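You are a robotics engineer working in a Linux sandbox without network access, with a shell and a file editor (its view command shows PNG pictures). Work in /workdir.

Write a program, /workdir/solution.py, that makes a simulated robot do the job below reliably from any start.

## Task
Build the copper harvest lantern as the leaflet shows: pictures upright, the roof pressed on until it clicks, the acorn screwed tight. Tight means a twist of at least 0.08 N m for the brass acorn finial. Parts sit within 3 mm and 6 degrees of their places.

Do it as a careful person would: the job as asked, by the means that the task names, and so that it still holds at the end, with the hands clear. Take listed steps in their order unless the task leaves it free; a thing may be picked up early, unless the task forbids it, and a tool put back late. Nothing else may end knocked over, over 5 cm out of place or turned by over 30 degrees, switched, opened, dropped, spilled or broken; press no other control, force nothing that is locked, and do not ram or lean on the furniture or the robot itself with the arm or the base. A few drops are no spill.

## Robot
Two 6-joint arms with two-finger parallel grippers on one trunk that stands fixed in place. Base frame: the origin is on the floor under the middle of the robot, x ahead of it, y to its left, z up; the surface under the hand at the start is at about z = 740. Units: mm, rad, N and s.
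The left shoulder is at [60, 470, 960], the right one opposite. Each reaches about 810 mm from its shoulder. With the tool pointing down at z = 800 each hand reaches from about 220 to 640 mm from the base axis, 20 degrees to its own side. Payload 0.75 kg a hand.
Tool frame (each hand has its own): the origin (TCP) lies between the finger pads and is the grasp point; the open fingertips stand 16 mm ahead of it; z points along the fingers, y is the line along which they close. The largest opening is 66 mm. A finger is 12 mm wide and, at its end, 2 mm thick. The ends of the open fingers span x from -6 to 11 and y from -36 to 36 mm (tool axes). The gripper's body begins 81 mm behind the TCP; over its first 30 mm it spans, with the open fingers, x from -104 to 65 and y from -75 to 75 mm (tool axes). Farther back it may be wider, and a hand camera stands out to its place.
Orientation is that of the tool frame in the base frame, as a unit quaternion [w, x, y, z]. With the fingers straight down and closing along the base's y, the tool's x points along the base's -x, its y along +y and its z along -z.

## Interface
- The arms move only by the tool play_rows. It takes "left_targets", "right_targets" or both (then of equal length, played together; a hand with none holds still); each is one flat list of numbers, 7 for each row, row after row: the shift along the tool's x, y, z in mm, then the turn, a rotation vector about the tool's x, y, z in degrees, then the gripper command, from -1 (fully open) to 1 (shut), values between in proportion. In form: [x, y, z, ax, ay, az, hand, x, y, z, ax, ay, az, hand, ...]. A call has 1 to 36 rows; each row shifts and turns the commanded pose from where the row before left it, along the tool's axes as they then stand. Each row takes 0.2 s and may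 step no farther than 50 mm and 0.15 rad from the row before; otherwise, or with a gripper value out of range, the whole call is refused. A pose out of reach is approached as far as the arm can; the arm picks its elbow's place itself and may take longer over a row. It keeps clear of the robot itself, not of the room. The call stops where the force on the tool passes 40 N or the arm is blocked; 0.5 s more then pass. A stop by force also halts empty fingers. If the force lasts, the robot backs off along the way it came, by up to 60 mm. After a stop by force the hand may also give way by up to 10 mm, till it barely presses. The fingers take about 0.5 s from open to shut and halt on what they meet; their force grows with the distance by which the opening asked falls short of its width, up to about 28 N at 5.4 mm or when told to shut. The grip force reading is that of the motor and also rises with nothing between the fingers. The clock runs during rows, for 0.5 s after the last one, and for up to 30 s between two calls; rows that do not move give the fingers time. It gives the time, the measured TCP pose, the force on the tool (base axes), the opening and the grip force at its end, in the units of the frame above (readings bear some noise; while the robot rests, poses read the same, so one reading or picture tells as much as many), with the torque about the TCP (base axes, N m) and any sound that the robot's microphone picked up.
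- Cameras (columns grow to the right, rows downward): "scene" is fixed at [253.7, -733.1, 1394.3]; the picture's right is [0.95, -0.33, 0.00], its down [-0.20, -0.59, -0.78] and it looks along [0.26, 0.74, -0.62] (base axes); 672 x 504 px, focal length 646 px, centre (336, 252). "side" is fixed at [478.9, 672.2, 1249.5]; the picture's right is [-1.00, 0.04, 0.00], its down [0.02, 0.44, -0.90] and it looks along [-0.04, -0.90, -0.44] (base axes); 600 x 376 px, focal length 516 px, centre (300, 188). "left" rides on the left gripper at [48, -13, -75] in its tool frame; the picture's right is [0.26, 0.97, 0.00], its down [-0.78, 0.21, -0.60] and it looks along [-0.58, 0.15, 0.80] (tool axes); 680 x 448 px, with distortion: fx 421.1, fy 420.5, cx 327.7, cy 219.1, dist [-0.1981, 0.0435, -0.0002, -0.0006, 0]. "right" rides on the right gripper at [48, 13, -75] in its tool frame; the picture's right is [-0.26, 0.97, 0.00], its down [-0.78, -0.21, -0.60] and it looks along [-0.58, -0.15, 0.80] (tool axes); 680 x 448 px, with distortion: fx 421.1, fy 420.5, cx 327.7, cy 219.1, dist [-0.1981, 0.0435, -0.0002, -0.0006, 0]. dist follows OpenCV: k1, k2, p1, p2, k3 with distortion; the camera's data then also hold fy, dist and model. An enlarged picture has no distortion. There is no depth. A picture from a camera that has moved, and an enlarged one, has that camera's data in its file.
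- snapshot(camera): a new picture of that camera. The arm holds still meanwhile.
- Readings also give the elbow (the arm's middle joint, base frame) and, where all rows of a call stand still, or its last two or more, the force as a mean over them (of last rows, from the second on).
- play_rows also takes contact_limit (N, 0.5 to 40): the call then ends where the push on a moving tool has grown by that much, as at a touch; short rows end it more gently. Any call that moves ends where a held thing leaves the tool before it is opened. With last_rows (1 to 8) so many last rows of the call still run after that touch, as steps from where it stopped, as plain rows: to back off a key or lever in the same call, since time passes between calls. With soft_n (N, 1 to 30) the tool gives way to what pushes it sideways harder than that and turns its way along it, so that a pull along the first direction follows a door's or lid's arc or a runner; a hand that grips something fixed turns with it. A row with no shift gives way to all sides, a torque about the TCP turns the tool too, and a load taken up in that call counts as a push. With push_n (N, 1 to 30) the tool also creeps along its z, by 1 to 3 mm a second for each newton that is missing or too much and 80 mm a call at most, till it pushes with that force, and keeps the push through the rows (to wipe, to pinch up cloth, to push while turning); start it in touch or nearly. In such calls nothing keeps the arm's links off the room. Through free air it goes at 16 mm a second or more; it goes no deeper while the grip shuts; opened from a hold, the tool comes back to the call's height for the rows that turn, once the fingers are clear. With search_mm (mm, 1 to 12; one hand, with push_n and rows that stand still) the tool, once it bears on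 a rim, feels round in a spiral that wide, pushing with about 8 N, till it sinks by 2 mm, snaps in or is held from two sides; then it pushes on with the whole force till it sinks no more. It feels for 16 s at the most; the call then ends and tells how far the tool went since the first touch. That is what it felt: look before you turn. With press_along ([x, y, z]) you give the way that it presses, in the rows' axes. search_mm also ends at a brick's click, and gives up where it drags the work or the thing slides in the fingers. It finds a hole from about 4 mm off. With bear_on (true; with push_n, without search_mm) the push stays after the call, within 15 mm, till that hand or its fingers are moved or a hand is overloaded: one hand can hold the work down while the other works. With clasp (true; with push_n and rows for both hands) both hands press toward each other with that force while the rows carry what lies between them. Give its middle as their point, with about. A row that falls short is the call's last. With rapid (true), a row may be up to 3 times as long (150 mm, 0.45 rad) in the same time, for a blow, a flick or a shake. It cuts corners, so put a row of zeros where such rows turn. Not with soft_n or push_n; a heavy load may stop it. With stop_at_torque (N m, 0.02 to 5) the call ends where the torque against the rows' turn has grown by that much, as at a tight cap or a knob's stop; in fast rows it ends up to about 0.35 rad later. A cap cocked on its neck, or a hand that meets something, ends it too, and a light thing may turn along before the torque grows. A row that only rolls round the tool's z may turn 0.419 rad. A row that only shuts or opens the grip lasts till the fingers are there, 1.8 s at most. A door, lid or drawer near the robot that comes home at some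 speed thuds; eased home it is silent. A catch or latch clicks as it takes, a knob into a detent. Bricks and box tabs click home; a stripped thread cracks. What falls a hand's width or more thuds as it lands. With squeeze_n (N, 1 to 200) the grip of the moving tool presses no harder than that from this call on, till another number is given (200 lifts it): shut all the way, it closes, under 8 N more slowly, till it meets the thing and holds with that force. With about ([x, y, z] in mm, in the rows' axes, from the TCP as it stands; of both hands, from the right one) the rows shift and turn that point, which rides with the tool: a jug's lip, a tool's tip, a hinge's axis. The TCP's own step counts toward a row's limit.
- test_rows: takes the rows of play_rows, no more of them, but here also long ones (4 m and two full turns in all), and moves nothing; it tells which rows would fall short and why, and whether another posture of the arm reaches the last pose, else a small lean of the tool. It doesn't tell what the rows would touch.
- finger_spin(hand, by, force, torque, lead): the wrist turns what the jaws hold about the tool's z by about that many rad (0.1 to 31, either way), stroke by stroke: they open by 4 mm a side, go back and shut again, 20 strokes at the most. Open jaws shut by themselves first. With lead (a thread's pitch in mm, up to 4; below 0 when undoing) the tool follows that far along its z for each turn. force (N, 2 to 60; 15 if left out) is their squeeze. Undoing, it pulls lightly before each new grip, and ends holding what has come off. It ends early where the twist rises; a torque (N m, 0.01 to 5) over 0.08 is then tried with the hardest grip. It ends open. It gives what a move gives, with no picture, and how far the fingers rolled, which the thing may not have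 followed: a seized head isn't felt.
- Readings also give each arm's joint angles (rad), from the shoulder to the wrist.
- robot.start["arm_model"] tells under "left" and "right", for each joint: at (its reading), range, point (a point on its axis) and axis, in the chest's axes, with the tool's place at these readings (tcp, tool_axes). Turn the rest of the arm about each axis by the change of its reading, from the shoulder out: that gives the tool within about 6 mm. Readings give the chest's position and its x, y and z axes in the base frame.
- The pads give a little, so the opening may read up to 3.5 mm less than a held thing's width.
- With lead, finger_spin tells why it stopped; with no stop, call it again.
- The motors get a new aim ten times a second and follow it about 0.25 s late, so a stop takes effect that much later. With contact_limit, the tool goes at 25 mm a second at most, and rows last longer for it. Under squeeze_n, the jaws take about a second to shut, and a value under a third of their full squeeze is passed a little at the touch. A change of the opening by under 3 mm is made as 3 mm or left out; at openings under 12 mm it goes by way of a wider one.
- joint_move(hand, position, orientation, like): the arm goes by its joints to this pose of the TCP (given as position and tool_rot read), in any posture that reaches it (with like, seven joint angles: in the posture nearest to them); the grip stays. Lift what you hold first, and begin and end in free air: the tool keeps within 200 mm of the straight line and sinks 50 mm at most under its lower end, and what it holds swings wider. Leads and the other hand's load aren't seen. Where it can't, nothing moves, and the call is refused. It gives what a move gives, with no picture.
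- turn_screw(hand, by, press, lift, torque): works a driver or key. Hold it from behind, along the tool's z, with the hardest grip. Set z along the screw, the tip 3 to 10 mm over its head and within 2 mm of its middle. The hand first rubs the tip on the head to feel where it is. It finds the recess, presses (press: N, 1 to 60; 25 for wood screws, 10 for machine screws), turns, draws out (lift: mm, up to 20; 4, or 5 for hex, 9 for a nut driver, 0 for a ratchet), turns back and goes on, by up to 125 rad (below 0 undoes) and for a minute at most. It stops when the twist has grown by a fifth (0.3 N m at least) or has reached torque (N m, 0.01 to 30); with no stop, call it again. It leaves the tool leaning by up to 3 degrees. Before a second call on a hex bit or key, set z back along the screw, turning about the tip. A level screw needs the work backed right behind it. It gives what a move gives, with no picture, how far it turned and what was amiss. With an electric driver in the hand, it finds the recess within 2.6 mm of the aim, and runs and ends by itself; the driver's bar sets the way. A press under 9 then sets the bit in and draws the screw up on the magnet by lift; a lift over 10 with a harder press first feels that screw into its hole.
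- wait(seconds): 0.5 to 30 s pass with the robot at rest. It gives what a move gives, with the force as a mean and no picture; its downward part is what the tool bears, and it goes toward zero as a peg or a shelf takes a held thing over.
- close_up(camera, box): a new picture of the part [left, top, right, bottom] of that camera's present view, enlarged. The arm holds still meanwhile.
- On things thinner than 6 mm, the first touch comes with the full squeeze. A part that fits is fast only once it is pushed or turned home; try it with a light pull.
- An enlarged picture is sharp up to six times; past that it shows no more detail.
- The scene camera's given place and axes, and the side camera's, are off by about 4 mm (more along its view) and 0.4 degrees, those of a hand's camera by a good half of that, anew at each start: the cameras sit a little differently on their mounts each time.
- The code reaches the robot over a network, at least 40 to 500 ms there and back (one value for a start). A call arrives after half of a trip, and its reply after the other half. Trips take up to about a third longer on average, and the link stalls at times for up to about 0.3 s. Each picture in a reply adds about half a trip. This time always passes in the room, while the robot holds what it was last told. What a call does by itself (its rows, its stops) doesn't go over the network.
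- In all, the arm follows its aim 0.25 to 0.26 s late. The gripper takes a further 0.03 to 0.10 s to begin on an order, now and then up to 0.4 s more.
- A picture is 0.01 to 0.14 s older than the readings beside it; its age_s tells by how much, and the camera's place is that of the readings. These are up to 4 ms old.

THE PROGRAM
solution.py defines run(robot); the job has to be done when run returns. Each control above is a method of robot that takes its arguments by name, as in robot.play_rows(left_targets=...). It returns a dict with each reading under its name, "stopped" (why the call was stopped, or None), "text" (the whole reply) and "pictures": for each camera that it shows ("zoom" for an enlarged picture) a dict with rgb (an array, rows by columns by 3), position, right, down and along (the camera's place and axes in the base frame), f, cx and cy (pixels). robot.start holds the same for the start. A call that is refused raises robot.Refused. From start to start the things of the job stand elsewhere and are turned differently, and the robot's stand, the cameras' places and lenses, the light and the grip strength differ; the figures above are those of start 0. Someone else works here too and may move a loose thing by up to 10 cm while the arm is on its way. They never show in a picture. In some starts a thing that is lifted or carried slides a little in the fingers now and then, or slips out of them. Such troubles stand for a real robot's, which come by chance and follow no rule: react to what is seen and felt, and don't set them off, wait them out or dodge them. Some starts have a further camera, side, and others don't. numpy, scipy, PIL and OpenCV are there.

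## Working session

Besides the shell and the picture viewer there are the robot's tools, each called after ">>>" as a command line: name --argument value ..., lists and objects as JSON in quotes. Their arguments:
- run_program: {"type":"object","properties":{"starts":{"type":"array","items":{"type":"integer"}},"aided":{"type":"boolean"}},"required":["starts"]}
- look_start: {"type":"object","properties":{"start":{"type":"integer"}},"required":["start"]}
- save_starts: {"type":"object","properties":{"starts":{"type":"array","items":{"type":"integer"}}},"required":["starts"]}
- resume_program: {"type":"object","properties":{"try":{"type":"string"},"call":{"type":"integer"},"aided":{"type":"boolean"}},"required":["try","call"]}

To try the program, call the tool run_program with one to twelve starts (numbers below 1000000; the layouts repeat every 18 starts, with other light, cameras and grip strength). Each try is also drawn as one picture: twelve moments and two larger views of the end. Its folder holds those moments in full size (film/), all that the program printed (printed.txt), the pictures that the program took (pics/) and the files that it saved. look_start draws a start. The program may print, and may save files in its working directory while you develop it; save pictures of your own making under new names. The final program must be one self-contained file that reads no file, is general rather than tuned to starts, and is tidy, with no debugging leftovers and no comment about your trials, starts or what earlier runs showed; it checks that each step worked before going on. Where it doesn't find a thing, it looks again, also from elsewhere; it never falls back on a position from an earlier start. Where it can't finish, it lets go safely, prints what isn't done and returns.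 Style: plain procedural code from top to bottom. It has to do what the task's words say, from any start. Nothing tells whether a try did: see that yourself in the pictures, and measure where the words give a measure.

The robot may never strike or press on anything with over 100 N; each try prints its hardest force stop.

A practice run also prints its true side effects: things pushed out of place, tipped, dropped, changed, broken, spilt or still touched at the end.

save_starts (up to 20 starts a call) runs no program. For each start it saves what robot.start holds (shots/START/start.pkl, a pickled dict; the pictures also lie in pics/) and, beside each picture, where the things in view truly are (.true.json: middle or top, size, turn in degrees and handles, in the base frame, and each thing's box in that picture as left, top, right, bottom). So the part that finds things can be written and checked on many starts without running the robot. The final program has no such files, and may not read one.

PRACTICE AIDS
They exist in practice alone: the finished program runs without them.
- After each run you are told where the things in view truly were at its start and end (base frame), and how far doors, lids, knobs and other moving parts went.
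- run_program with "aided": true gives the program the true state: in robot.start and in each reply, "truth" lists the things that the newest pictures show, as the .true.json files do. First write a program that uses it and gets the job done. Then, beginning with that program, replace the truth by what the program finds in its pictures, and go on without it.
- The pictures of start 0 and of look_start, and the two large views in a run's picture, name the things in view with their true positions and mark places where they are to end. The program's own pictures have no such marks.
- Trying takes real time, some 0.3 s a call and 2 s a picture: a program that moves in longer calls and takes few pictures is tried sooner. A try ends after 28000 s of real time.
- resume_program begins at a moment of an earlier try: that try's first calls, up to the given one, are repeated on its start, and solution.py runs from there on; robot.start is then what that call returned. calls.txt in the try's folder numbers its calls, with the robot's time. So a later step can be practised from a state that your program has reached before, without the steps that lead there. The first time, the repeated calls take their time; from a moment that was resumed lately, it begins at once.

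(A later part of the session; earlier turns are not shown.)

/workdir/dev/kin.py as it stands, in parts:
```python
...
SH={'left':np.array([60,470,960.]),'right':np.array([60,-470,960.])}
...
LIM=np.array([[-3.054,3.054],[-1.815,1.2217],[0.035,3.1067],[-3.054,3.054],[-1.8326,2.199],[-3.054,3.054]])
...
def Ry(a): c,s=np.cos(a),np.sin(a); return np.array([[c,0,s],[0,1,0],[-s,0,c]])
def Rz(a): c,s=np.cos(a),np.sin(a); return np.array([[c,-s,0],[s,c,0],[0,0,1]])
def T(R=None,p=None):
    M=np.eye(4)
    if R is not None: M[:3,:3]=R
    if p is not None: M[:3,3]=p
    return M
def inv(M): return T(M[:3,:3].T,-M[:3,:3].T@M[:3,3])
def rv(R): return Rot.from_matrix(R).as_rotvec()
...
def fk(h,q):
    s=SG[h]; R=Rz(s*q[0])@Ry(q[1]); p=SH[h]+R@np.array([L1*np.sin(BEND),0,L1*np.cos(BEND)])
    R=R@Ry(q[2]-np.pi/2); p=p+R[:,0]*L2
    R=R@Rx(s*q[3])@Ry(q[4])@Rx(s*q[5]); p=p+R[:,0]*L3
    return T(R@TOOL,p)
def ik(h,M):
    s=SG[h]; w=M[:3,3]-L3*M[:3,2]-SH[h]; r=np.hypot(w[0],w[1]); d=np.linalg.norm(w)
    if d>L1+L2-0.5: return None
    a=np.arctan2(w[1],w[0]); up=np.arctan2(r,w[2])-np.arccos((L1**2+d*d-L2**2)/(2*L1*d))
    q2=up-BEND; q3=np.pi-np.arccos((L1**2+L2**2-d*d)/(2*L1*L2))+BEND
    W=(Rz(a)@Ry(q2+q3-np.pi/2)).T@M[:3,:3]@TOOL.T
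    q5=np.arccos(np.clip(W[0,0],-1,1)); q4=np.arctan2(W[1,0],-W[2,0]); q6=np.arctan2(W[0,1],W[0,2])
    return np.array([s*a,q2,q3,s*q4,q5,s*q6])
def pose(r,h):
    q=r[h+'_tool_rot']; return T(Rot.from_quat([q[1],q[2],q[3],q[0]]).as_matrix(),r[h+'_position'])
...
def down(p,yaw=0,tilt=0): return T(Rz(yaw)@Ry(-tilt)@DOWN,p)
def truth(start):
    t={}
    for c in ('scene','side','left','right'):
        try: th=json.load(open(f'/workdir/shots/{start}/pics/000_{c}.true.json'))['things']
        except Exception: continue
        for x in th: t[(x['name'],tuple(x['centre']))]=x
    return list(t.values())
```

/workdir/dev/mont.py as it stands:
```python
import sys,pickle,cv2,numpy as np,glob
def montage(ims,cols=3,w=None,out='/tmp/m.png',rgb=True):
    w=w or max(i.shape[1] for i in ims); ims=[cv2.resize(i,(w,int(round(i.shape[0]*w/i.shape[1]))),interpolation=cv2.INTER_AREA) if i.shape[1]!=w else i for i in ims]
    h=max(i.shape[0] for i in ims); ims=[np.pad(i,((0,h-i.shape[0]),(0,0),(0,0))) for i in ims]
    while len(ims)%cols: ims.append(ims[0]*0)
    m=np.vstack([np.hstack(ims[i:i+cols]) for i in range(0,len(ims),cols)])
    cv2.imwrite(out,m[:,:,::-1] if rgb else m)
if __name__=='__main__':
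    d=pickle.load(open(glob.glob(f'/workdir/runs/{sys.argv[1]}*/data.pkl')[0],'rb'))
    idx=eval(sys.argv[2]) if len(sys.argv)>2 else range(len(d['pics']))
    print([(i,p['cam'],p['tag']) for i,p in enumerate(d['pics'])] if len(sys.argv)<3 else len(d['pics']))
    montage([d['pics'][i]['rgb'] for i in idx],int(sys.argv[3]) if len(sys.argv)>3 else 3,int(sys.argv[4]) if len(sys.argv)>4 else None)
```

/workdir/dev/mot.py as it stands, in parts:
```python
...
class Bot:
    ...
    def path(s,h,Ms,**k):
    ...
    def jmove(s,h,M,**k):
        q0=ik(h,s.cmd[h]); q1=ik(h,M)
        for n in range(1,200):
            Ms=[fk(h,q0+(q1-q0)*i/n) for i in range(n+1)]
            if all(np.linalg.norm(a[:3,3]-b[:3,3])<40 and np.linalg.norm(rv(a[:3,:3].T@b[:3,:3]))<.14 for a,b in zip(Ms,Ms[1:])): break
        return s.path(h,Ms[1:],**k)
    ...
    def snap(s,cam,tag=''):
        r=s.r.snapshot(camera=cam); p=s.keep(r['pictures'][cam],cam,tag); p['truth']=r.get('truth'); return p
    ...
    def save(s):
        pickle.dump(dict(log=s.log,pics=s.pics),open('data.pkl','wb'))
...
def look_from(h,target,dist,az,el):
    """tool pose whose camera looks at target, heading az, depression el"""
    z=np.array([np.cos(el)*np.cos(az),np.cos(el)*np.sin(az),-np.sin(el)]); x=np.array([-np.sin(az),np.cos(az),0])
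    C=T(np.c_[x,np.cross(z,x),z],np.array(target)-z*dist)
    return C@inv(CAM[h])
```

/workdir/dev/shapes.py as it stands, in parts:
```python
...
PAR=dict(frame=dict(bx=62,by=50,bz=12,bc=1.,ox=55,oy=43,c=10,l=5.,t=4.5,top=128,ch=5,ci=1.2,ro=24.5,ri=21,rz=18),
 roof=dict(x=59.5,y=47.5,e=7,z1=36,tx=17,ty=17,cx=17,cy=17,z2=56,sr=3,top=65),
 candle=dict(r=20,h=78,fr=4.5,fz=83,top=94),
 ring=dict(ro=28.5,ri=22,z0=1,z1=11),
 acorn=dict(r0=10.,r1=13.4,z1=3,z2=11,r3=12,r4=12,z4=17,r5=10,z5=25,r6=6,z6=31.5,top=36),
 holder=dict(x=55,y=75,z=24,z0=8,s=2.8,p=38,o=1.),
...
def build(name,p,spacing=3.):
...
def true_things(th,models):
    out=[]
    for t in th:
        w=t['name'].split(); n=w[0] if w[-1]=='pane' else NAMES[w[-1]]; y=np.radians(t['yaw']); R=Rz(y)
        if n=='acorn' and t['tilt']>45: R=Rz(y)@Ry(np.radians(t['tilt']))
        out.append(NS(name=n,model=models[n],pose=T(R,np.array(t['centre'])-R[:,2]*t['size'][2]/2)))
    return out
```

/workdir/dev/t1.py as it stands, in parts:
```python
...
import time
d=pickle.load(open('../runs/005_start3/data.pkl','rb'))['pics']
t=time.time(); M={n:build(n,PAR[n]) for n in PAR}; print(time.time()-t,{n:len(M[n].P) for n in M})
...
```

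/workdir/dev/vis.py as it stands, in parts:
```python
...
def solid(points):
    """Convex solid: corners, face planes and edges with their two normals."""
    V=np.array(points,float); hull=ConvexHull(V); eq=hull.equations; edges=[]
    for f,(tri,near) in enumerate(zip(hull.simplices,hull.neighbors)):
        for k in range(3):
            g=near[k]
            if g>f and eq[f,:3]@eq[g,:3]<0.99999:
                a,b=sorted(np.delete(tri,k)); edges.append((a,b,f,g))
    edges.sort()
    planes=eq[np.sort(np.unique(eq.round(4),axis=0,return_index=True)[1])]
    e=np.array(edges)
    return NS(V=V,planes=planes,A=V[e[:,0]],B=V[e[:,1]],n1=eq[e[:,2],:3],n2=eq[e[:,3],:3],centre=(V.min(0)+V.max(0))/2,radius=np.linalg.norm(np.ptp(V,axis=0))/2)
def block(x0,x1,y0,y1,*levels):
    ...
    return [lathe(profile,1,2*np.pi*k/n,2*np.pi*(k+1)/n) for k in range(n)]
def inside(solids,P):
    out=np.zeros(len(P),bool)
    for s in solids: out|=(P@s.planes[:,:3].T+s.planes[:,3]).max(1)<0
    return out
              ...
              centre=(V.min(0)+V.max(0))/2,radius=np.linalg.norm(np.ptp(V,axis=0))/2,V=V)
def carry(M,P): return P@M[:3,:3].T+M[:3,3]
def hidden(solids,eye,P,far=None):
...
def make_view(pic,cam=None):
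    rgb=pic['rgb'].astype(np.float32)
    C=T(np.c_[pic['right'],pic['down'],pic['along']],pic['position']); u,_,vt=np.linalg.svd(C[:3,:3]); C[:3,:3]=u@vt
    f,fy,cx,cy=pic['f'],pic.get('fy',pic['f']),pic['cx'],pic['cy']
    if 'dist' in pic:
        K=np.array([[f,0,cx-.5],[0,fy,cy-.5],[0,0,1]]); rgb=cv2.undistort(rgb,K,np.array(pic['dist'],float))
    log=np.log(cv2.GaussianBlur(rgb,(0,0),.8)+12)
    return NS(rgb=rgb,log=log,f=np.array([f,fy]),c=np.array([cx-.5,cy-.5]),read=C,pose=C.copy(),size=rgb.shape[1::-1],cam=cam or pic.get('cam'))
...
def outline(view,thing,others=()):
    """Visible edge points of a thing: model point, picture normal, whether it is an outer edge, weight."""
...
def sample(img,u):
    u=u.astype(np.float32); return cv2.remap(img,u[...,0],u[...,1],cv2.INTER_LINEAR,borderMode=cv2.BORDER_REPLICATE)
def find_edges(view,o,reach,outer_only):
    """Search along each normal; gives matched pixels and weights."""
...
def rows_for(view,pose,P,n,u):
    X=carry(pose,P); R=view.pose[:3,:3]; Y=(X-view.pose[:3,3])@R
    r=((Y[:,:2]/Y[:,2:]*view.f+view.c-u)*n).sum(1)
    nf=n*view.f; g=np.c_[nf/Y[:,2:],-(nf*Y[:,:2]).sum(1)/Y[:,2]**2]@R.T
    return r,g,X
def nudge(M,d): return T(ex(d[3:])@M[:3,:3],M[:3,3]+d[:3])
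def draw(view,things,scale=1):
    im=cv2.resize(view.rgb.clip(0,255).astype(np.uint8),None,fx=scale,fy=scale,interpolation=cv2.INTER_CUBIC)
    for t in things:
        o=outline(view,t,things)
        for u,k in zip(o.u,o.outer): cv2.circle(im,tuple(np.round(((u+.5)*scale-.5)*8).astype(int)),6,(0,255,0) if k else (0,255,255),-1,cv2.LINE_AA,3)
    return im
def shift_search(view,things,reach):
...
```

View /tmp/m.png

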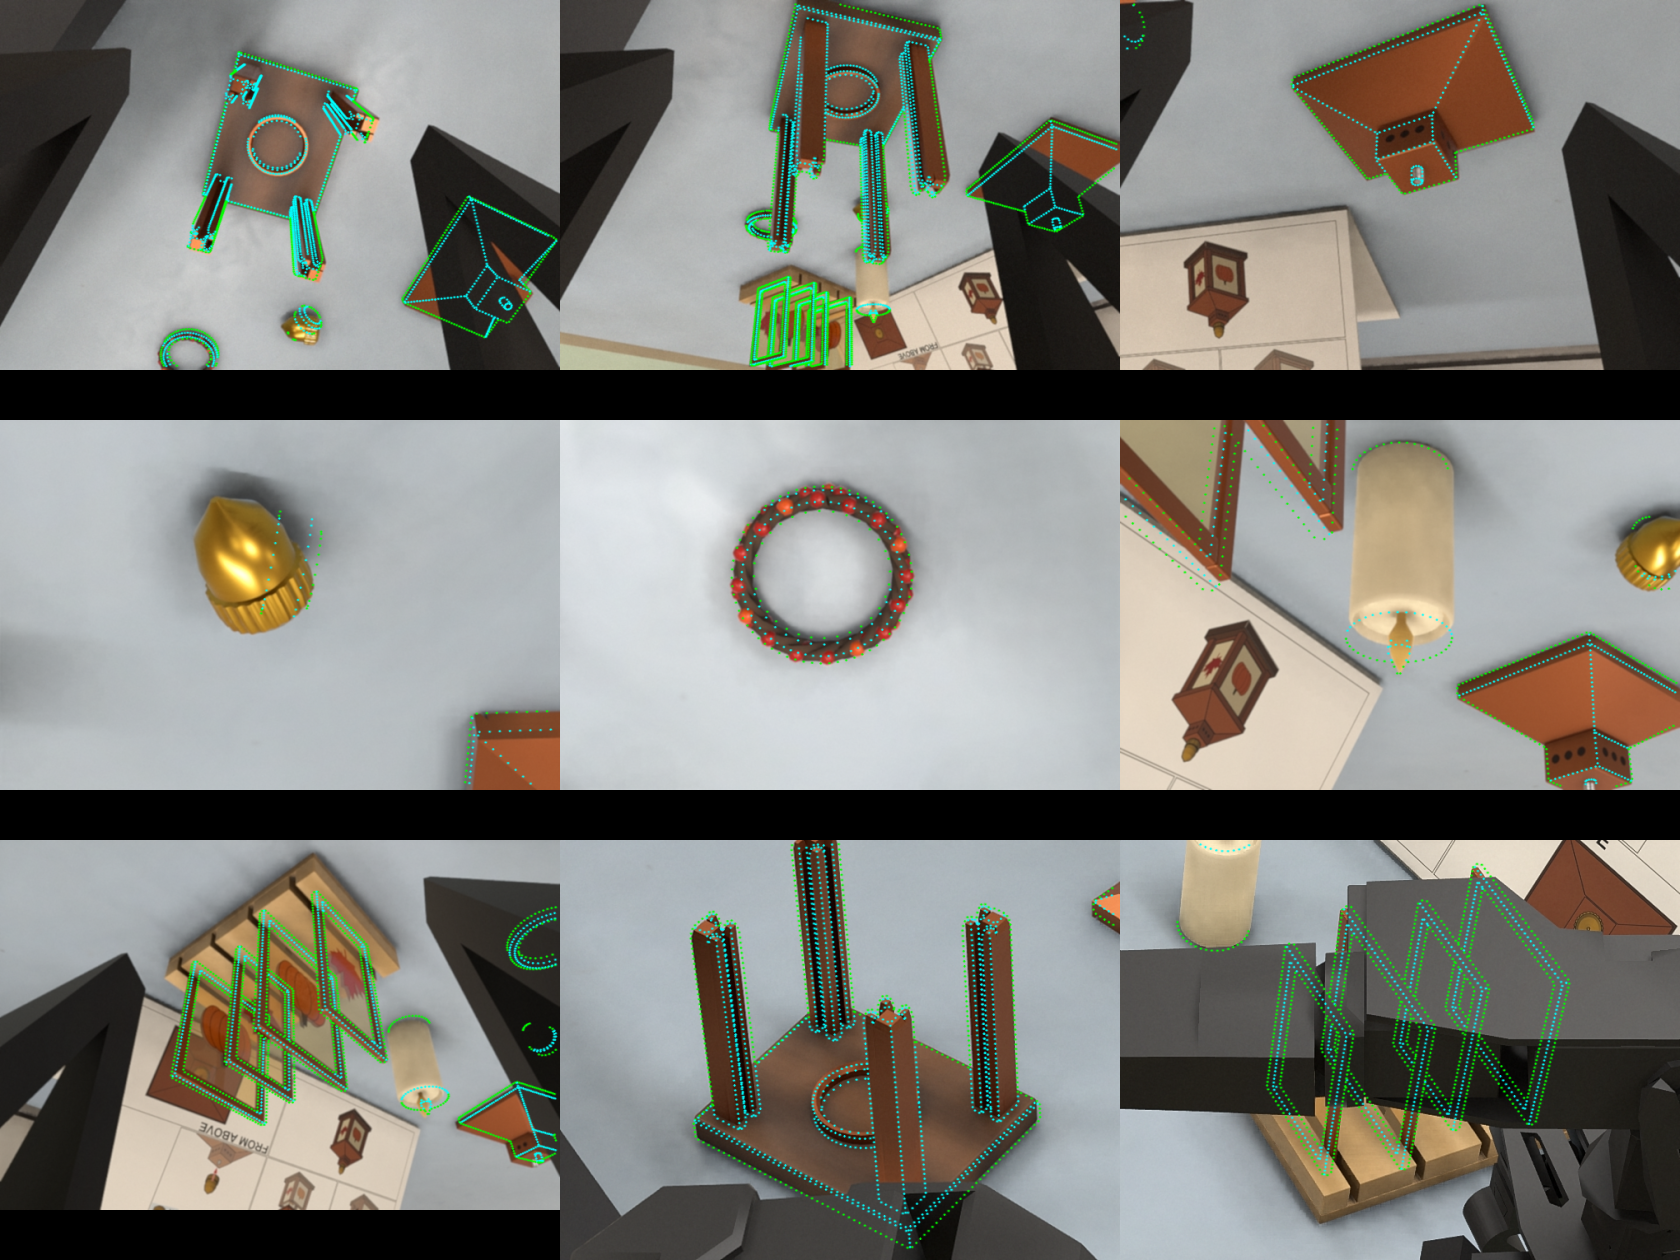

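```bash
cd /workdir/dev; python3 - <<'EOF'
s=open('vis.py').read()
s=s.replace("return NS(V=V,planes=planes,A=V[e[:,0]],B=V[e[:,1]],","return NS(V=V,planes=planes,ends=e[:,:2],A=V[e[:,0]],B=V[e[:,1]],")
a=s.index("def inside("); b=s.index("def carry(")
s=s[:a]+'''def inside(solids,P,owner):
    out=np.zeros(len(P),bool)
    for k,s in enumerate(solids): out|=((P@s.planes[:,:3].T+s.planes[:,3]).max(1)<0)&(owner!=k)
    return out
def model(solids,spacing=3.0):
    P,D,N1,N2,L,own,ref=[],[],[],[],[],[],[]; base=0
    for k,s in enumerate(solids):
        for a,b,n1,n2,e in zip(s.A,s.B,s.n1,s.n2,s.ends):
            l=np.linalg.norm(b-a); n=max(1,int(round(l/spacing)))
            for t in (np.arange(n)+.5)/n: P.append(a+(b-a)*t); D.append((b-a)/l); N1.append(n1); N2.append(n2); L.append(l/n/spacing); own.append(k); ref.append((e[0]+base,e[1]+base,t))
        base+=len(s.V)
    P,D,N1,N2,L,own,ref=map(np.array,(P,D,N1,N2,L,own,ref))
    c=(N1*N2).sum(1,keepdims=True); s=np.sqrt(1-c*c)
    past1=(N2-c*N1)/s; past2=(N1-c*N2)/s
    flat1=inside(solids,P+.3*past1-.1*N1,own); wall1=inside(solids,P+.3*past1+.1*N1,own)
    flat2=inside(solids,P+.3*past2-.1*N2,own); wall2=inside(solids,P+.3*past2+.1*N2,own)
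    keep=~(flat1&~wall1)&~(flat2&~wall2)&~(flat1&flat2)
    N1,N2=np.where(flat2[:,None],N2,N1),np.where(flat1[:,None],N1,N2)
    V=np.vstack([s.V for s in solids])
    return NS(solids=solids,P=P[keep],D=D[keep],N1=N1[keep],N2=N2[keep],L=np.minimum(L[keep],1),sharp=c[keep,0]<.8,ref=ref[keep],
              centre=(V.min(0)+V.max(0))/2,radius=np.linalg.norm(np.ptp(V,axis=0))/2,V=V)
'''+s[b:]
open('vis.py','w').write(s)
EOF
cat > ba.py <<'EOF'
from shapes import *; from kin import *; from mont import montage
import copy
def bundle(views,things,PAR,free,schedule,camsig=(8,.05),verbose=True):
    """dev: joint fit of camera groups, thing poses and shape parameters"""
    groups=sorted(set(v.group for v in views),key=str); gi={g:6*i for i,g in enumerate(groups)}; n=6*len(groups)
    ti={id(t):n+6*i for i,t in enumerate(things)}; n+=6*len(things); pi={k:n+i for i,k in enumerate(free)}; n+=len(free)
    P0=copy.deepcopy(PAR)
    for t in things:
        if not hasattr(t,'prior'): t.prior=t.pose.copy()
    for reach_mm,outer,shape in schedule:
        M={nm:build(nm,PAR[nm],2.) for nm in set(t.name for t in things)}; dP={}
        for t in things: t.model=M[t.name]
        if shape:
          for nm,k in free:
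            p=dict(PAR[nm]); p[k]+=.01; dV=(build(nm,p,50).V-M[nm].V)/.01; r=M[nm].ref; a,b=r[:,0].astype(int),r[:,1].astype(int)
            dP[nm,k]=dV[a]*(1-r[:,2:])+dV[b]*r[:,2:]
        H=np.zeros((n,n)); g=np.zeros(n); stats=[]
        for v in views:
            rs=[]
            for t in things:
                dist=np.linalg.norm(carry(t.pose,t.model.centre)-v.pose[:3,3]); ppm=v.f[0]/dist
                o=outline(v,t,things)
                if len(o.u)<8: continue
                u,w=find_edges(v,o,int(max(2,np.ceil(reach_mm*ppm))),outer)
                dark=sample(v.rgb,(o.u-o.n*2)[None])[0]; dark2=sample(v.rgb,(o.u+o.n*3)[None])[0]
                for dk in(dark,dark2): w=w*~((dk.max(1)<90)&(dk[:,0]-dk[:,2]<.18*dk[:,0]+3))
                r,gw,X=rows_for(v,t.pose,o.P,o.n,u); sig=max(.5,.25*ppm); c=max(sig*1.5,reach_mm*ppm/2.5)
                w=w/(1+(r/c)**2)**2/sig**2/8
                J=np.zeros((len(r),n)); J[:,ti[id(t)]:ti[id(t)]+6]=np.c_[gw,np.cross(X-t.pose[:3,3],gw)]
                J[:,gi[v.group]:gi[v.group]+6]=-np.c_[gw,np.cross(X-v.pose[:3,3],gw)]
                for (nm,k),d in dP.items():
                    if nm==t.name: J[:,pi[nm,k]]=((d[o.idx]@t.pose[:3,:3].T)*gw).sum(1)
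                H+=J.T@(J*w[:,None]); g+=J.T@(w*r); rs+=list((r/ppm)[w>0])
            stats.append(np.median(np.abs(rs)) if rs else 0)
        def prior(i,M_,M0,s):
            e=np.r_[M_[:3,3]-M0[:3,3],rv(M_[:3,:3]@M0[:3,:3].T)]; W=1/np.array(s)**2; H[i:i+6,i:i+6]+=np.diag(W); g[i:i+6]+=W*e
        for gp in groups:
            v=next(v for v in views if v.group==gp); prior(gi[gp],v.pose,v.read,[camsig[0]]*3+[camsig[1]]*3)
        for t in things: prior(ti[id(t)],t.pose,t.prior,t.sig)
        for (nm,k),i in pi.items(): H[i,i]+=1/4; g[i]+=(PAR[nm][k]-P0[nm][k])/4*shape
        d=-np.linalg.solve(H,g)
        for v in views: v.pose=nudge(v.pose,d[gi[v.group]:gi[v.group]+6])
        for t in things: t.pose=nudge(t.pose,d[ti[id(t)]:ti[id(t)]+6])
        for (nm,k),i in pi.items(): PAR[nm][k]+=d[i]
        if verbose: print(reach_mm,np.round(np.mean(stats),3),np.round(np.max(stats),2))
    return stats
EOF
cat > t2.py <<'EOF'
from ba import *
np.set_printoptions(precision=2,suppress=True,linewidth=200)
d=pickle.load(open('../runs/005_start3/data.pkl','rb'))['pics']
PAR['candle'].update(h=72,fz=81)
M={n:build(n,PAR[n]) for n in PAR}
tr=truth(3); th=true_things(tr,M)
panes=[t for t in th if t.name in('wide','narrow')]; c=np.mean([t.pose[:3,3] for t in panes],0); R=panes[0].pose[:3,:3]
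th.append(NS(name='holder',model=M['holder'],pose=T(R,c*[1,1,0]+[0,0,740]+R[:,1]*1)))
for t in th:
    t.sig=[.4,.4,.01,1e-4,1e-4,.006]
    if t.name in('wide','narrow'): t.sig=[.5,.5,.5,.03,.002,.01]
    if t.name=='holder': t.sig=[2,2,.01,1e-4,1e-4,.006]
    if t.name=='acorn':
        R=Rz(np.radians(-86-20))@Ry(np.radians(97)); t.pose=T(R,np.array([464,-45,752])-R[:,2]*18); t.sig=[5,5,1,.3,.3,.5]
views=[]
for i,p in enumerate(d):
    v=make_view(p); v.group=p['cam'] if p['cam'] in('scene','side') else i//2; v.i=i
    if v.group in [w.group for w in views]: v.pose=[w for w in views if w.group==v.group][0].pose.copy()
    else: shift_search(v,th,40)
    if 'dist' in p: v.f=v.f
    views.append(v)
views=[v for v in views if v.i not in(50,)]
free=[(n,k) for n in PAR for k in PAR[n] if (n,k) not in[('frame','top'),('frame','bx'),('frame','by'),('acorn','top'),('candle','top'),('wide','h'),('narrow','h'),('roof','top')]]
st=bundle(views,th,PAR,free,[(8,1,0),(6,1,0),(5,1,0),(4,1,0),(4,1,1),(3,1,1),(3,1,1),(2,0,1),(2,0,1),(2,0,1),(1.5,0,1),(1.5,0,1),(1,0,1),(1,0,1),(1,0,1)])
for n in PAR: print(n,{k:round(float(x),2) for k,x in PAR[n].items()})
for t in th: print(t.name,t.pose[:3,3],t.pose[:3,2],np.degrees(np.arctan2(t.pose[1,0],t.pose[0,0])))
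pickle.dump((PAR,[(t.name,t.pose) for t in th],[(v.i,v.read,v.pose) for v in views]),open('fit3.pkl','wb'))
for v in views:
    if v.i%2==0 and v.i<46 or v.i==51:
        E=inv(v.read)@v.pose; print(v.i,v.cam,v.pose[:3,3]-v.read[:3,3],np.degrees(rv(v.pose[:3,:3]@v.read[:3,:3].T)),round(st[views.index(v)],2))
montage([draw(v,th) for v in views if v.i in [1,15,23,31,39,45]],3,640)
EOF
time python3 t2.py
```

```text
8 1.733 3.44
6 0.809 2.47
5 0.64 2.08
4 0.576 1.74
4 0.55 1.68
3 0.388 1.2
3 0.347 1.16
2 0.44 1.07
2 0.391 1.05
2 0.372 1.02
1.5 0.347 0.98
1.5 0.342 0.97
1 0.328 0.98
1 0.326 0.96
1 0.322 0.94
frame {'bx': 62.0, 'by': 50.0, 'bz': 15.02, 'bc': 0.08, 'ox': 55.19, 'oy': 43.1, 'c': 9.25, 'l': 4.64, 't': 4.62, 'top': 128.0, 'ch': 3.82, 'ci': 0.86, 'ro': 23.83, 'ri': 21.29, 'rz': 18.81}
roof {'x': 59.87, 'y': 47.69, 'e': 9.82, 'z1': 33.54, 'tx': 18.05, 'ty': 18.15, 'cx': 17.65, 'cy': 17.56, 'z2': 56.5, 'sr': 2.64, 'top': 65.0}
candle {'r': 20.0, 'h': 72.46, 'fr': 5.0, 'fz': 82.51, 'top': 94.0}
ring {'ro': 28.08, 'ri': 22.5, 'z0': -0.23, 'z1': 11.24}
acorn {'r0': 10.1, 'r1': 13.2, 'z1': 2.38, 'z2': 12.09, 'r3': 11.43, 'r4': 12.44, 'z4': 16.44, 'r5': 10.66, 'z5': 24.98, 'r6': 5.58, 'z6': 31.85, 'top': 36.0}
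holder {'x': 55.07, 'y': 75.22, 'z': 23.63, 'z0': 8.27, 's': 2.71, 'p': 38.13, 'o': 0.07}
wide {'x': 44.32, 't': 1.84, 'h': 110.0, 'b': 6.9}
narrow {'x': 32.26, 't': 1.78, 'h': 110.0, 'b': 7.06}
frame [328.53  79.38 740.  ] [0. 0. 1.] 114.07210743557215
candle [ 544.88 -131.73  740.  ] [0. 0. 1.] 30.00947670875651
ring [ 402.39 -145.51  740.  ] [-0.  0.  1.] -143.00467082733473
wide [ 606.28 -300.54  747.04] [-0.01  0.01  1.  ] -98.88909660355657
wide [ 531.21 -288.84  747.49] [-0.02  0.01  1.  ] -98.80398548018782
narrow [ 568.73 -294.95  747.18] [-0.01  0.02  1.  ] -98.81078324935194
narrow [ 493.7  -283.01  747.76] [-0.02  0.01  1.  ] -98.74428303852137
roof [555.98 108.41 739.5 ] [ 0. -0.  1.] -75.01240390979535
acorn [477.45 -34.09 753.92] [-0.78 -0.61 -0.12] 109.17288978756247
holder [ 551.32 -291.55  740.  ] [0. 0. 1.] -98.73943156989297
0 left [-5.07 -3.9  -4.18] [-0.89 -2.74  0.54] 0.3Traceback (most recent call last):
  File "/workdir/dev/t2.py", line 30, in <module>
    E=inv(v.read)@v.pose; print(v.i,v.cam,v.pose[:3,3]-v.read[:3,3],np.degrees(rv(v.pose[:3,:3]@v.read[:3,:3].T)),round(st[views.index(v)],2))
                                                                                                                           ~~~~~~~~~~~^^^
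ValueError: The truth value of an array with more than one element is ambiguous. Use a.any() or a.all()

real	0m43.549s
user	1m11.548s
sys	0m0.813s
```

View /tmp/m.png

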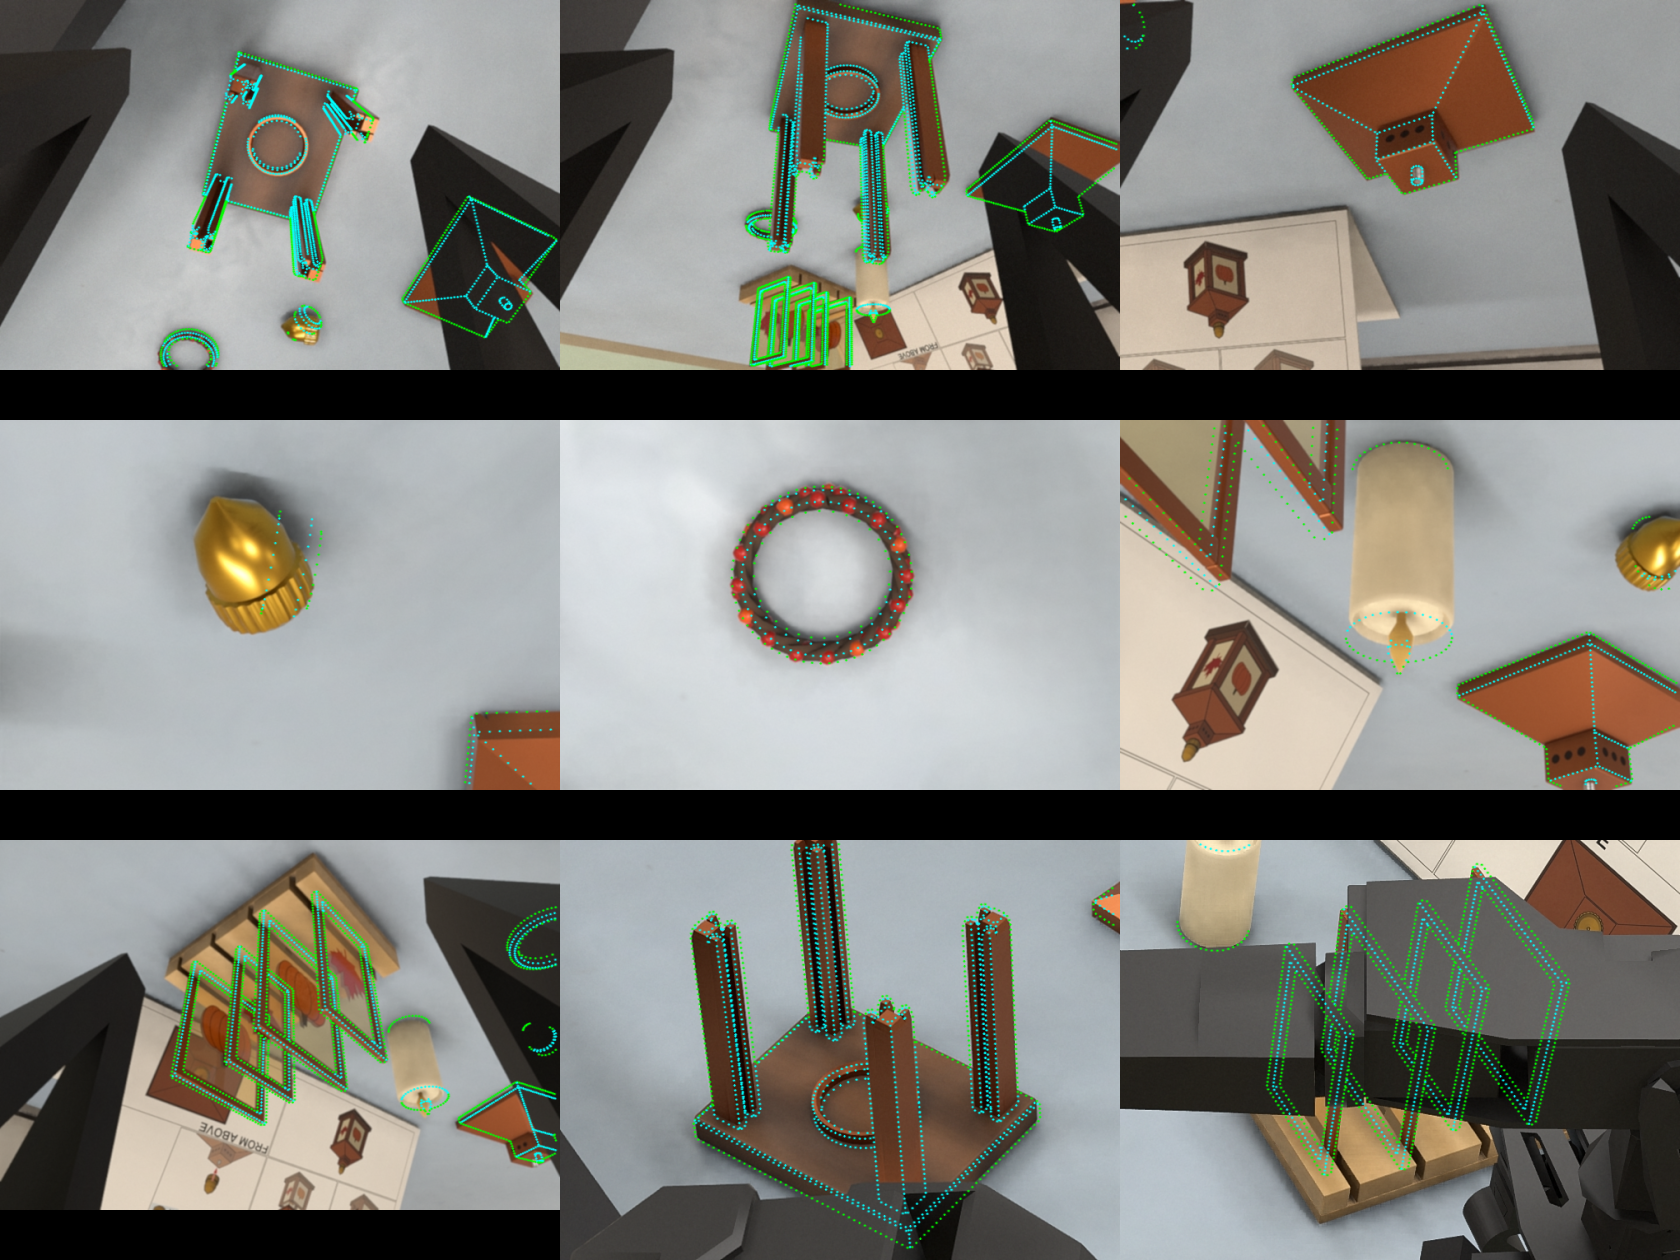

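```bash
cd /workdir/dev; export OMP_NUM_THREADS=1 OPENBLAS_NUM_THREADS=1; python3 - <<'EOF'
s=open('t2.py').read()
s=s.replace("PAR['candle'].update(h=72,fz=81)","PAR=pickle.load(open('fit3.pkl','rb'))[0]; PAR['frame'].update(bc=1.,bz=15,rz=21)")
s=s.replace("('frame','bx'),('frame','by'),","").replace("t.sig=[.4,.4,.01,1e-4,1e-4,.006]","t.sig=[.15,.15,.01,1e-4,1e-4,.006]").replace("t.sig=[.5,.5,.5,.03,.002,.01]","t.sig=[1.5,.15,.1,.03,.002,.01]")
s=s.replace("R=Rz(np.radians(-86-20))","R=Rz(np.radians(-142))").replace("st[views.index(v)]","st[[w.i for w in views].index(v.i)]").replace("[(8,1,0),","[(8,1,0),(8,1,0),").replace("(1,0,1)])","(1,0,1)],verbose=False)")
s=s.replace("montage([draw(v,th) for v in views if v.i in [1,15,23,31,39,45]],3,640)","montage([draw(v,th,2)[c[1]:c[1]+640,c[0]:c[0]+640] for v in views for i,c in [(3,(380,60)),(7,(400,0)),(45,(300,260)),(23,(300,100)),(39,(400,0)),(53,(280,50))] if v.i==i],3,640)")
open('t2.py','w').write(s)
EOF
time python3 t2.py
```

```text
frame {'bx': 61.39, 'by': 49.58, 'bz': 15.41, 'bc': -0.0, 'ox': 54.88, 'oy': 42.92, 'c': 9.16, 'l': 4.66, 't': 4.6, 'top': 128.0, 'ch': 3.92, 'ci': 0.84, 'ro': 24.08, 'ri': 21.31, 'rz': 20.58}
roof {'x': 59.54, 'y': 47.48, 'e': 9.85, 'z1': 33.05, 'tx': 18.81, 'ty': 18.82, 'cx': 17.59, 'cy': 17.48, 'z2': 56.3, 'sr': 2.6, 'top': 65.0}
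candle {'r': 19.91, 'h': 72.51, 'fr': 4.96, 'fz': 82.76, 'top': 94.0}
ring {'ro': 28.0, 'ri': 22.38, 'z0': 0.16, 'z1': 11.6}
acorn {'r0': 10.03, 'r1': 13.22, 'z1': 2.71, 'z2': 11.81, 'r3': 13.15, 'r4': 12.28, 'z4': 16.76, 'r5': 10.16, 'z5': 26.39, 'r6': 5.04, 'z6': 32.02, 'top': 36.0}
holder {'x': 54.78, 'y': 74.94, 'z': 23.94, 'z0': 8.66, 's': 2.7, 'p': 38.0, 'o': 0.04}
wide {'x': 44.2, 't': 1.77, 'h': 110.0, 'b': 7.06}
narrow {'x': 32.19, 't': 1.74, 'h': 110.0, 'b': 7.16}
frame [329.14  78.02 740.  ] [0. 0. 1.] 114.21784808468769
candle [ 545.01 -131.68  740.  ] [0. 0. 1.] 30.011448314077516
ring [ 403.08 -145.69  740.  ] [-0.  0.  1.] -143.00801737291246
wide [ 606.48 -299.35  747.71] [-0.01  0.01  1.  ] -98.7177421236657
wide [ 531.67 -288.07  747.82] [-0.02  0.01  1.  ] -98.701072741741
narrow [ 569.24 -293.48  747.72] [-0.02  0.01  1.  ] -98.61859619179683
narrow [ 494.32 -282.16  747.97] [-0.02  0.01  1.  ] -98.64839710121954
roof [555.72 107.43 739.5 ] [0. 0. 1.] -74.90114395075486
acorn [478.24 -34.83 753.78] [-0.81 -0.58 -0.09] 50.44351720346548
holder [ 551.83 -290.72  740.  ] [0. 0. 1.] -98.6347123308863
0 left [-4.92 -5.43 -6.58] [-0.93 -2.86  0.68] 0.3
2 left [-3.09 -5.27 -1.93] [-1.53 -2.13  0.3 ] 0.34
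4 left [-1.68 -6.3  -1.48] [-0.71 -2.37  0.28] 0.37
6 left [-2.14 -5.79  0.14] [-1.7  -1.81 -0.24] 0.62
8 left [-5.59 -6.3   0.9 ] [-2.56 -1.03 -0.73] 0.4
10 left [-1.26 -4.08 -1.09] [ 0.79 -1.9   0.6 ] 0.28
12 left [-5.55 -5.43 -0.08] [-2.14 -1.82  0.12] 0.31
14 left [-2.56 -6.14 -1.51] [-0.99 -2.32 -0.26] 0.19
16 left [-0.27 -3.44 -1.08] [ 0.51 -2.02  0.25] 0.62
18 left [-1.21  1.35 -3.29] [ 0.2  -1.67  0.78] 0.64
20 right [0.23 0.91 1.48] [ 0.4  -0.54  1.05] 0.35
22 right [-0.52  0.61  0.44] [ 0.72 -0.18  1.36] 0.26
24 right [ 0.87  1.77 -0.31] [ 0.93 -0.08  0.98] 0.27
26 right [0.14 1.03 1.74] [ 0.5  -0.36  1.11] 0.37
28 right [2.48 1.97 0.76] [ 0.68 -0.13  1.13] 0.31
30 right [ 1.1  -0.09  2.37] [-0.29 -0.89  0.74] 0.26
32 right [-0.1   0.64  1.3 ] [ 0.53 -0.08  1.38] 0.22
34 right [3.88 0.86 0.93] [ 0.73 -0.16  1.15] 0.41
36 right [0.66 2.72 2.73] [ 0.23 -0.12  1.16] 0.29
38 right [1.2  0.55 2.88] [-0.16 -0.64  0.93] 0.23
40 right [2.21 0.02 1.75] [-0.06 -0.65  1.05] 0.5
42 right [2.85 1.   1.9 ] [ 0.21 -0.3   1.2 ] 0.53
44 scene [1.48 0.99 8.91] [-0.54  0.26  0.39] 0.7
51 side [4.   2.48 4.59] [-0.11  0.61 -0.08] 0.78
real	0m48.302s
user	0m45.542s
sys	0m0.936s
```

View /tmp/m.png

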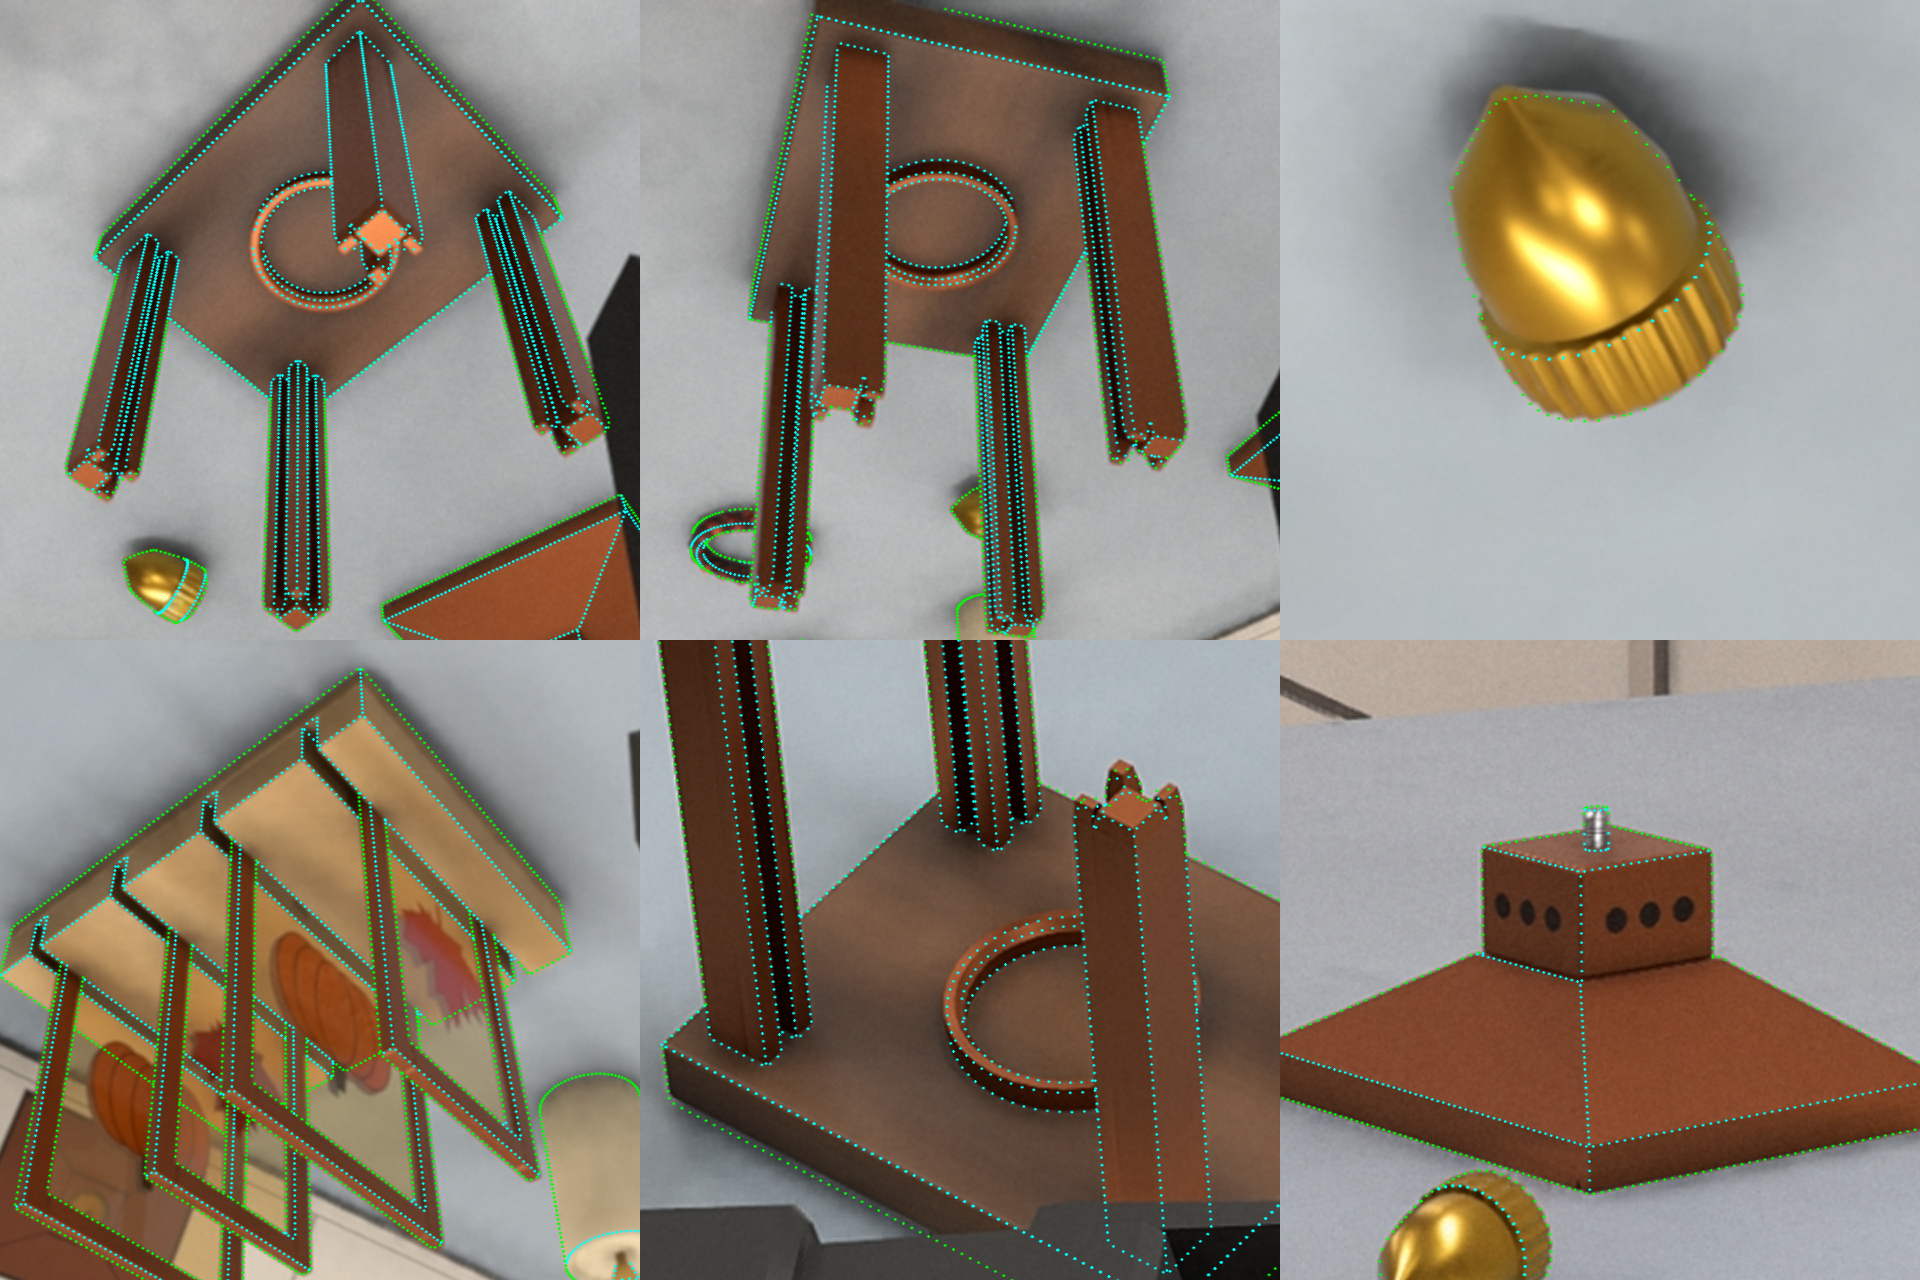

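```bash
cd /workdir
cat > solution.py <<'EOF'
import sys; sys.path.insert(0,'/workdir/dev')
from mot import *
import os
def run(robot):
    b=Bot(robot); rad=np.radians; st=int(os.getcwd().split('start')[-1])%18; rng=np.random.default_rng(st)
    tr=truth(st); C=[np.array(t['centre']) for t in tr if any(k in t['name'] for k in('frame','roof','holder','leaf'))]
    park={'left':down([300,650,1100],rad(30)),'right':down([300,-650,1100],rad(-30))}
    for h in SH: b.jmove(h,park[h])
    for h in SH:
        n=0
        for k in range(3000):
            X=C[rng.integers(len(C))]+rng.normal(0,20,3)
            M=look_from(h,X,rng.uniform(200,400),rng.uniform(-3.14,3.14),rad(rng.uniform(25,80)))
            M[:3,:3]=M[:3,:3]@Rz(rng.normal(0,.15)); q=ik(h,M)
            if q is None or M[2,3]<935 or M[0,3]>600 or M[0,3]<200 or (q<LIM[:,0]+.15).any() or (q>LIM[:,1]-.15).any() or abs(q[3])>1.2 or q[4]<.4 or M[2,2]>-.7: continue
            qq=ik(h,b.cmd[h])
            if min(fk(h,qq+(q-qq)*t)[2,3] for t in np.linspace(0,1,20))<925 or max(fk(h,qq+(q-qq)*t)[0,3] for t in np.linspace(0,1,20))>620: continue
            b.jmove(h,M); p=b.snap(h,'cal'); p['from']=qq; n+=1
            if n%6==0:
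                for j in range(2):
                    q2=q+rng.choice([-1,1],6)*.04; b.jmove(h,fk(h,q2)); b.jmove(h,M); p=b.snap(h,'rep'); p['from']=q2
            if n>=24: break
        b.jmove(h,park[h])
    b.snap('scene'); b.snap('side')
    b.save()
EOF
```

```text
(no output)
```

>>> run_program --starts '[2,5]'

```text
start 2: the program ran to its end; ended at 261 s after 150 calls; force stops 0; side effects: none; picture: runs/006_start2/film.png
truly, at the start (base frame, mm): copper lantern frame middle [476.0, 32.0, 804.0], turned 67.0 degrees; slim flameless candle middle [333.0, 217.0, 787.0], turned -83.0 degrees; red berry ring middle [333.0, -15.0, 746.0], turned -74.0 degrees; wide pumpkin pane middle [471.0, -141.0, 803.0], turned -97.0 degrees; wide pumpkin pane middle [396.0, -133.0, 803.0], turned -97.0 degrees; narrow leaf pane middle [433.0, -137.0, 803.0], turned -97.0 degrees; narrow leaf pane middle [358.0, -128.0, 803.0], turned -97.0 degrees; copper lantern roof middle [485.0, 267.0, 772.0], turned 151.0 degrees; brass acorn finial middle [574.0, -119.0, 752.0], turned 55.0 degrees; pane holder middle [417.0, -135.0, 752.0], turned -97.0 degrees
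truly, at the end (base frame, mm): copper lantern frame middle [476.0, 32.0, 804.0], turned 67.0 degrees; slim flameless candle middle [333.0, 217.0, 787.0], turned -83.0 degrees; red berry ring middle [333.0, -15.0, 746.0], turned -74.0 degrees; wide pumpkin pane middle [471.0, -141.0, 803.0], turned -97.0 degrees; wide pumpkin pane middle [396.0, -133.0, 803.0], turned -97.0 degrees; narrow leaf pane middle [433.0, -137.0, 803.0], turned -97.0 degrees; narrow leaf pane middle [358.0, -128.0, 803.0], turned -97.0 degrees; copper lantern roof middle [485.0, 267.0, 772.0], turned 151.0 degrees; brass acorn finial middle [574.0, -119.0, 752.0], turned 55.0 degrees

start 5: the program ran to its end; ended at 281 s after 150 calls; force stops 0; side effects: none; picture: runs/006_start5/film.png
truly, at the start (base frame, mm): copper lantern frame middle [407.0, 41.0, 804.0], turned -132.0 degrees; slim flameless candle middle [601.0, -100.0, 787.0], turned 83.0 degrees; red berry ring middle [374.0, 259.0, 746.0], turned -169.0 degrees; wide pumpkin pane middle [448.0, -189.0, 803.0], turned -115.0 degrees; wide pumpkin pane middle [379.0, -157.0, 803.0], turned -115.0 degrees; narrow leaf pane middle [413.0, -173.0, 803.0], turned -115.0 degrees; narrow leaf pane middle [344.0, -141.0, 803.0], turned -115.0 degrees; copper lantern roof middle [608.0, 277.0, 772.0], turned 67.0 degrees; brass acorn finial middle [576.0, 42.0, 752.0], turned -139.0 degrees; pane holder middle [398.0, -166.0, 752.0], turned -115.0 degrees
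truly, at the end (base frame, mm): copper lantern frame middle [407.0, 41.0, 804.0], turned -132.0 degrees; slim flameless candle middle [601.0, -100.0, 787.0], turned 83.0 degrees; red berry ring middle [374.0, 259.0, 746.0], turned -169.0 degrees; wide pumpkin pane middle [448.0, -189.0, 803.0], turned -115.0 degrees; wide pumpkin pane middle [379.0, -157.0, 803.0], turned -115.0 degrees; narrow leaf pane middle [413.0, -173.0, 803.0], turned -115.0 degrees; narrow leaf pane middle [344.0, -141.0, 803.0], turned -115.0 degrees; copper lantern roof middle [608.0, 277.0, 772.0], turned 67.0 degrees; brass acorn finial middle [576.0, 42.0, 752.0], turned -139.0 degrees
```

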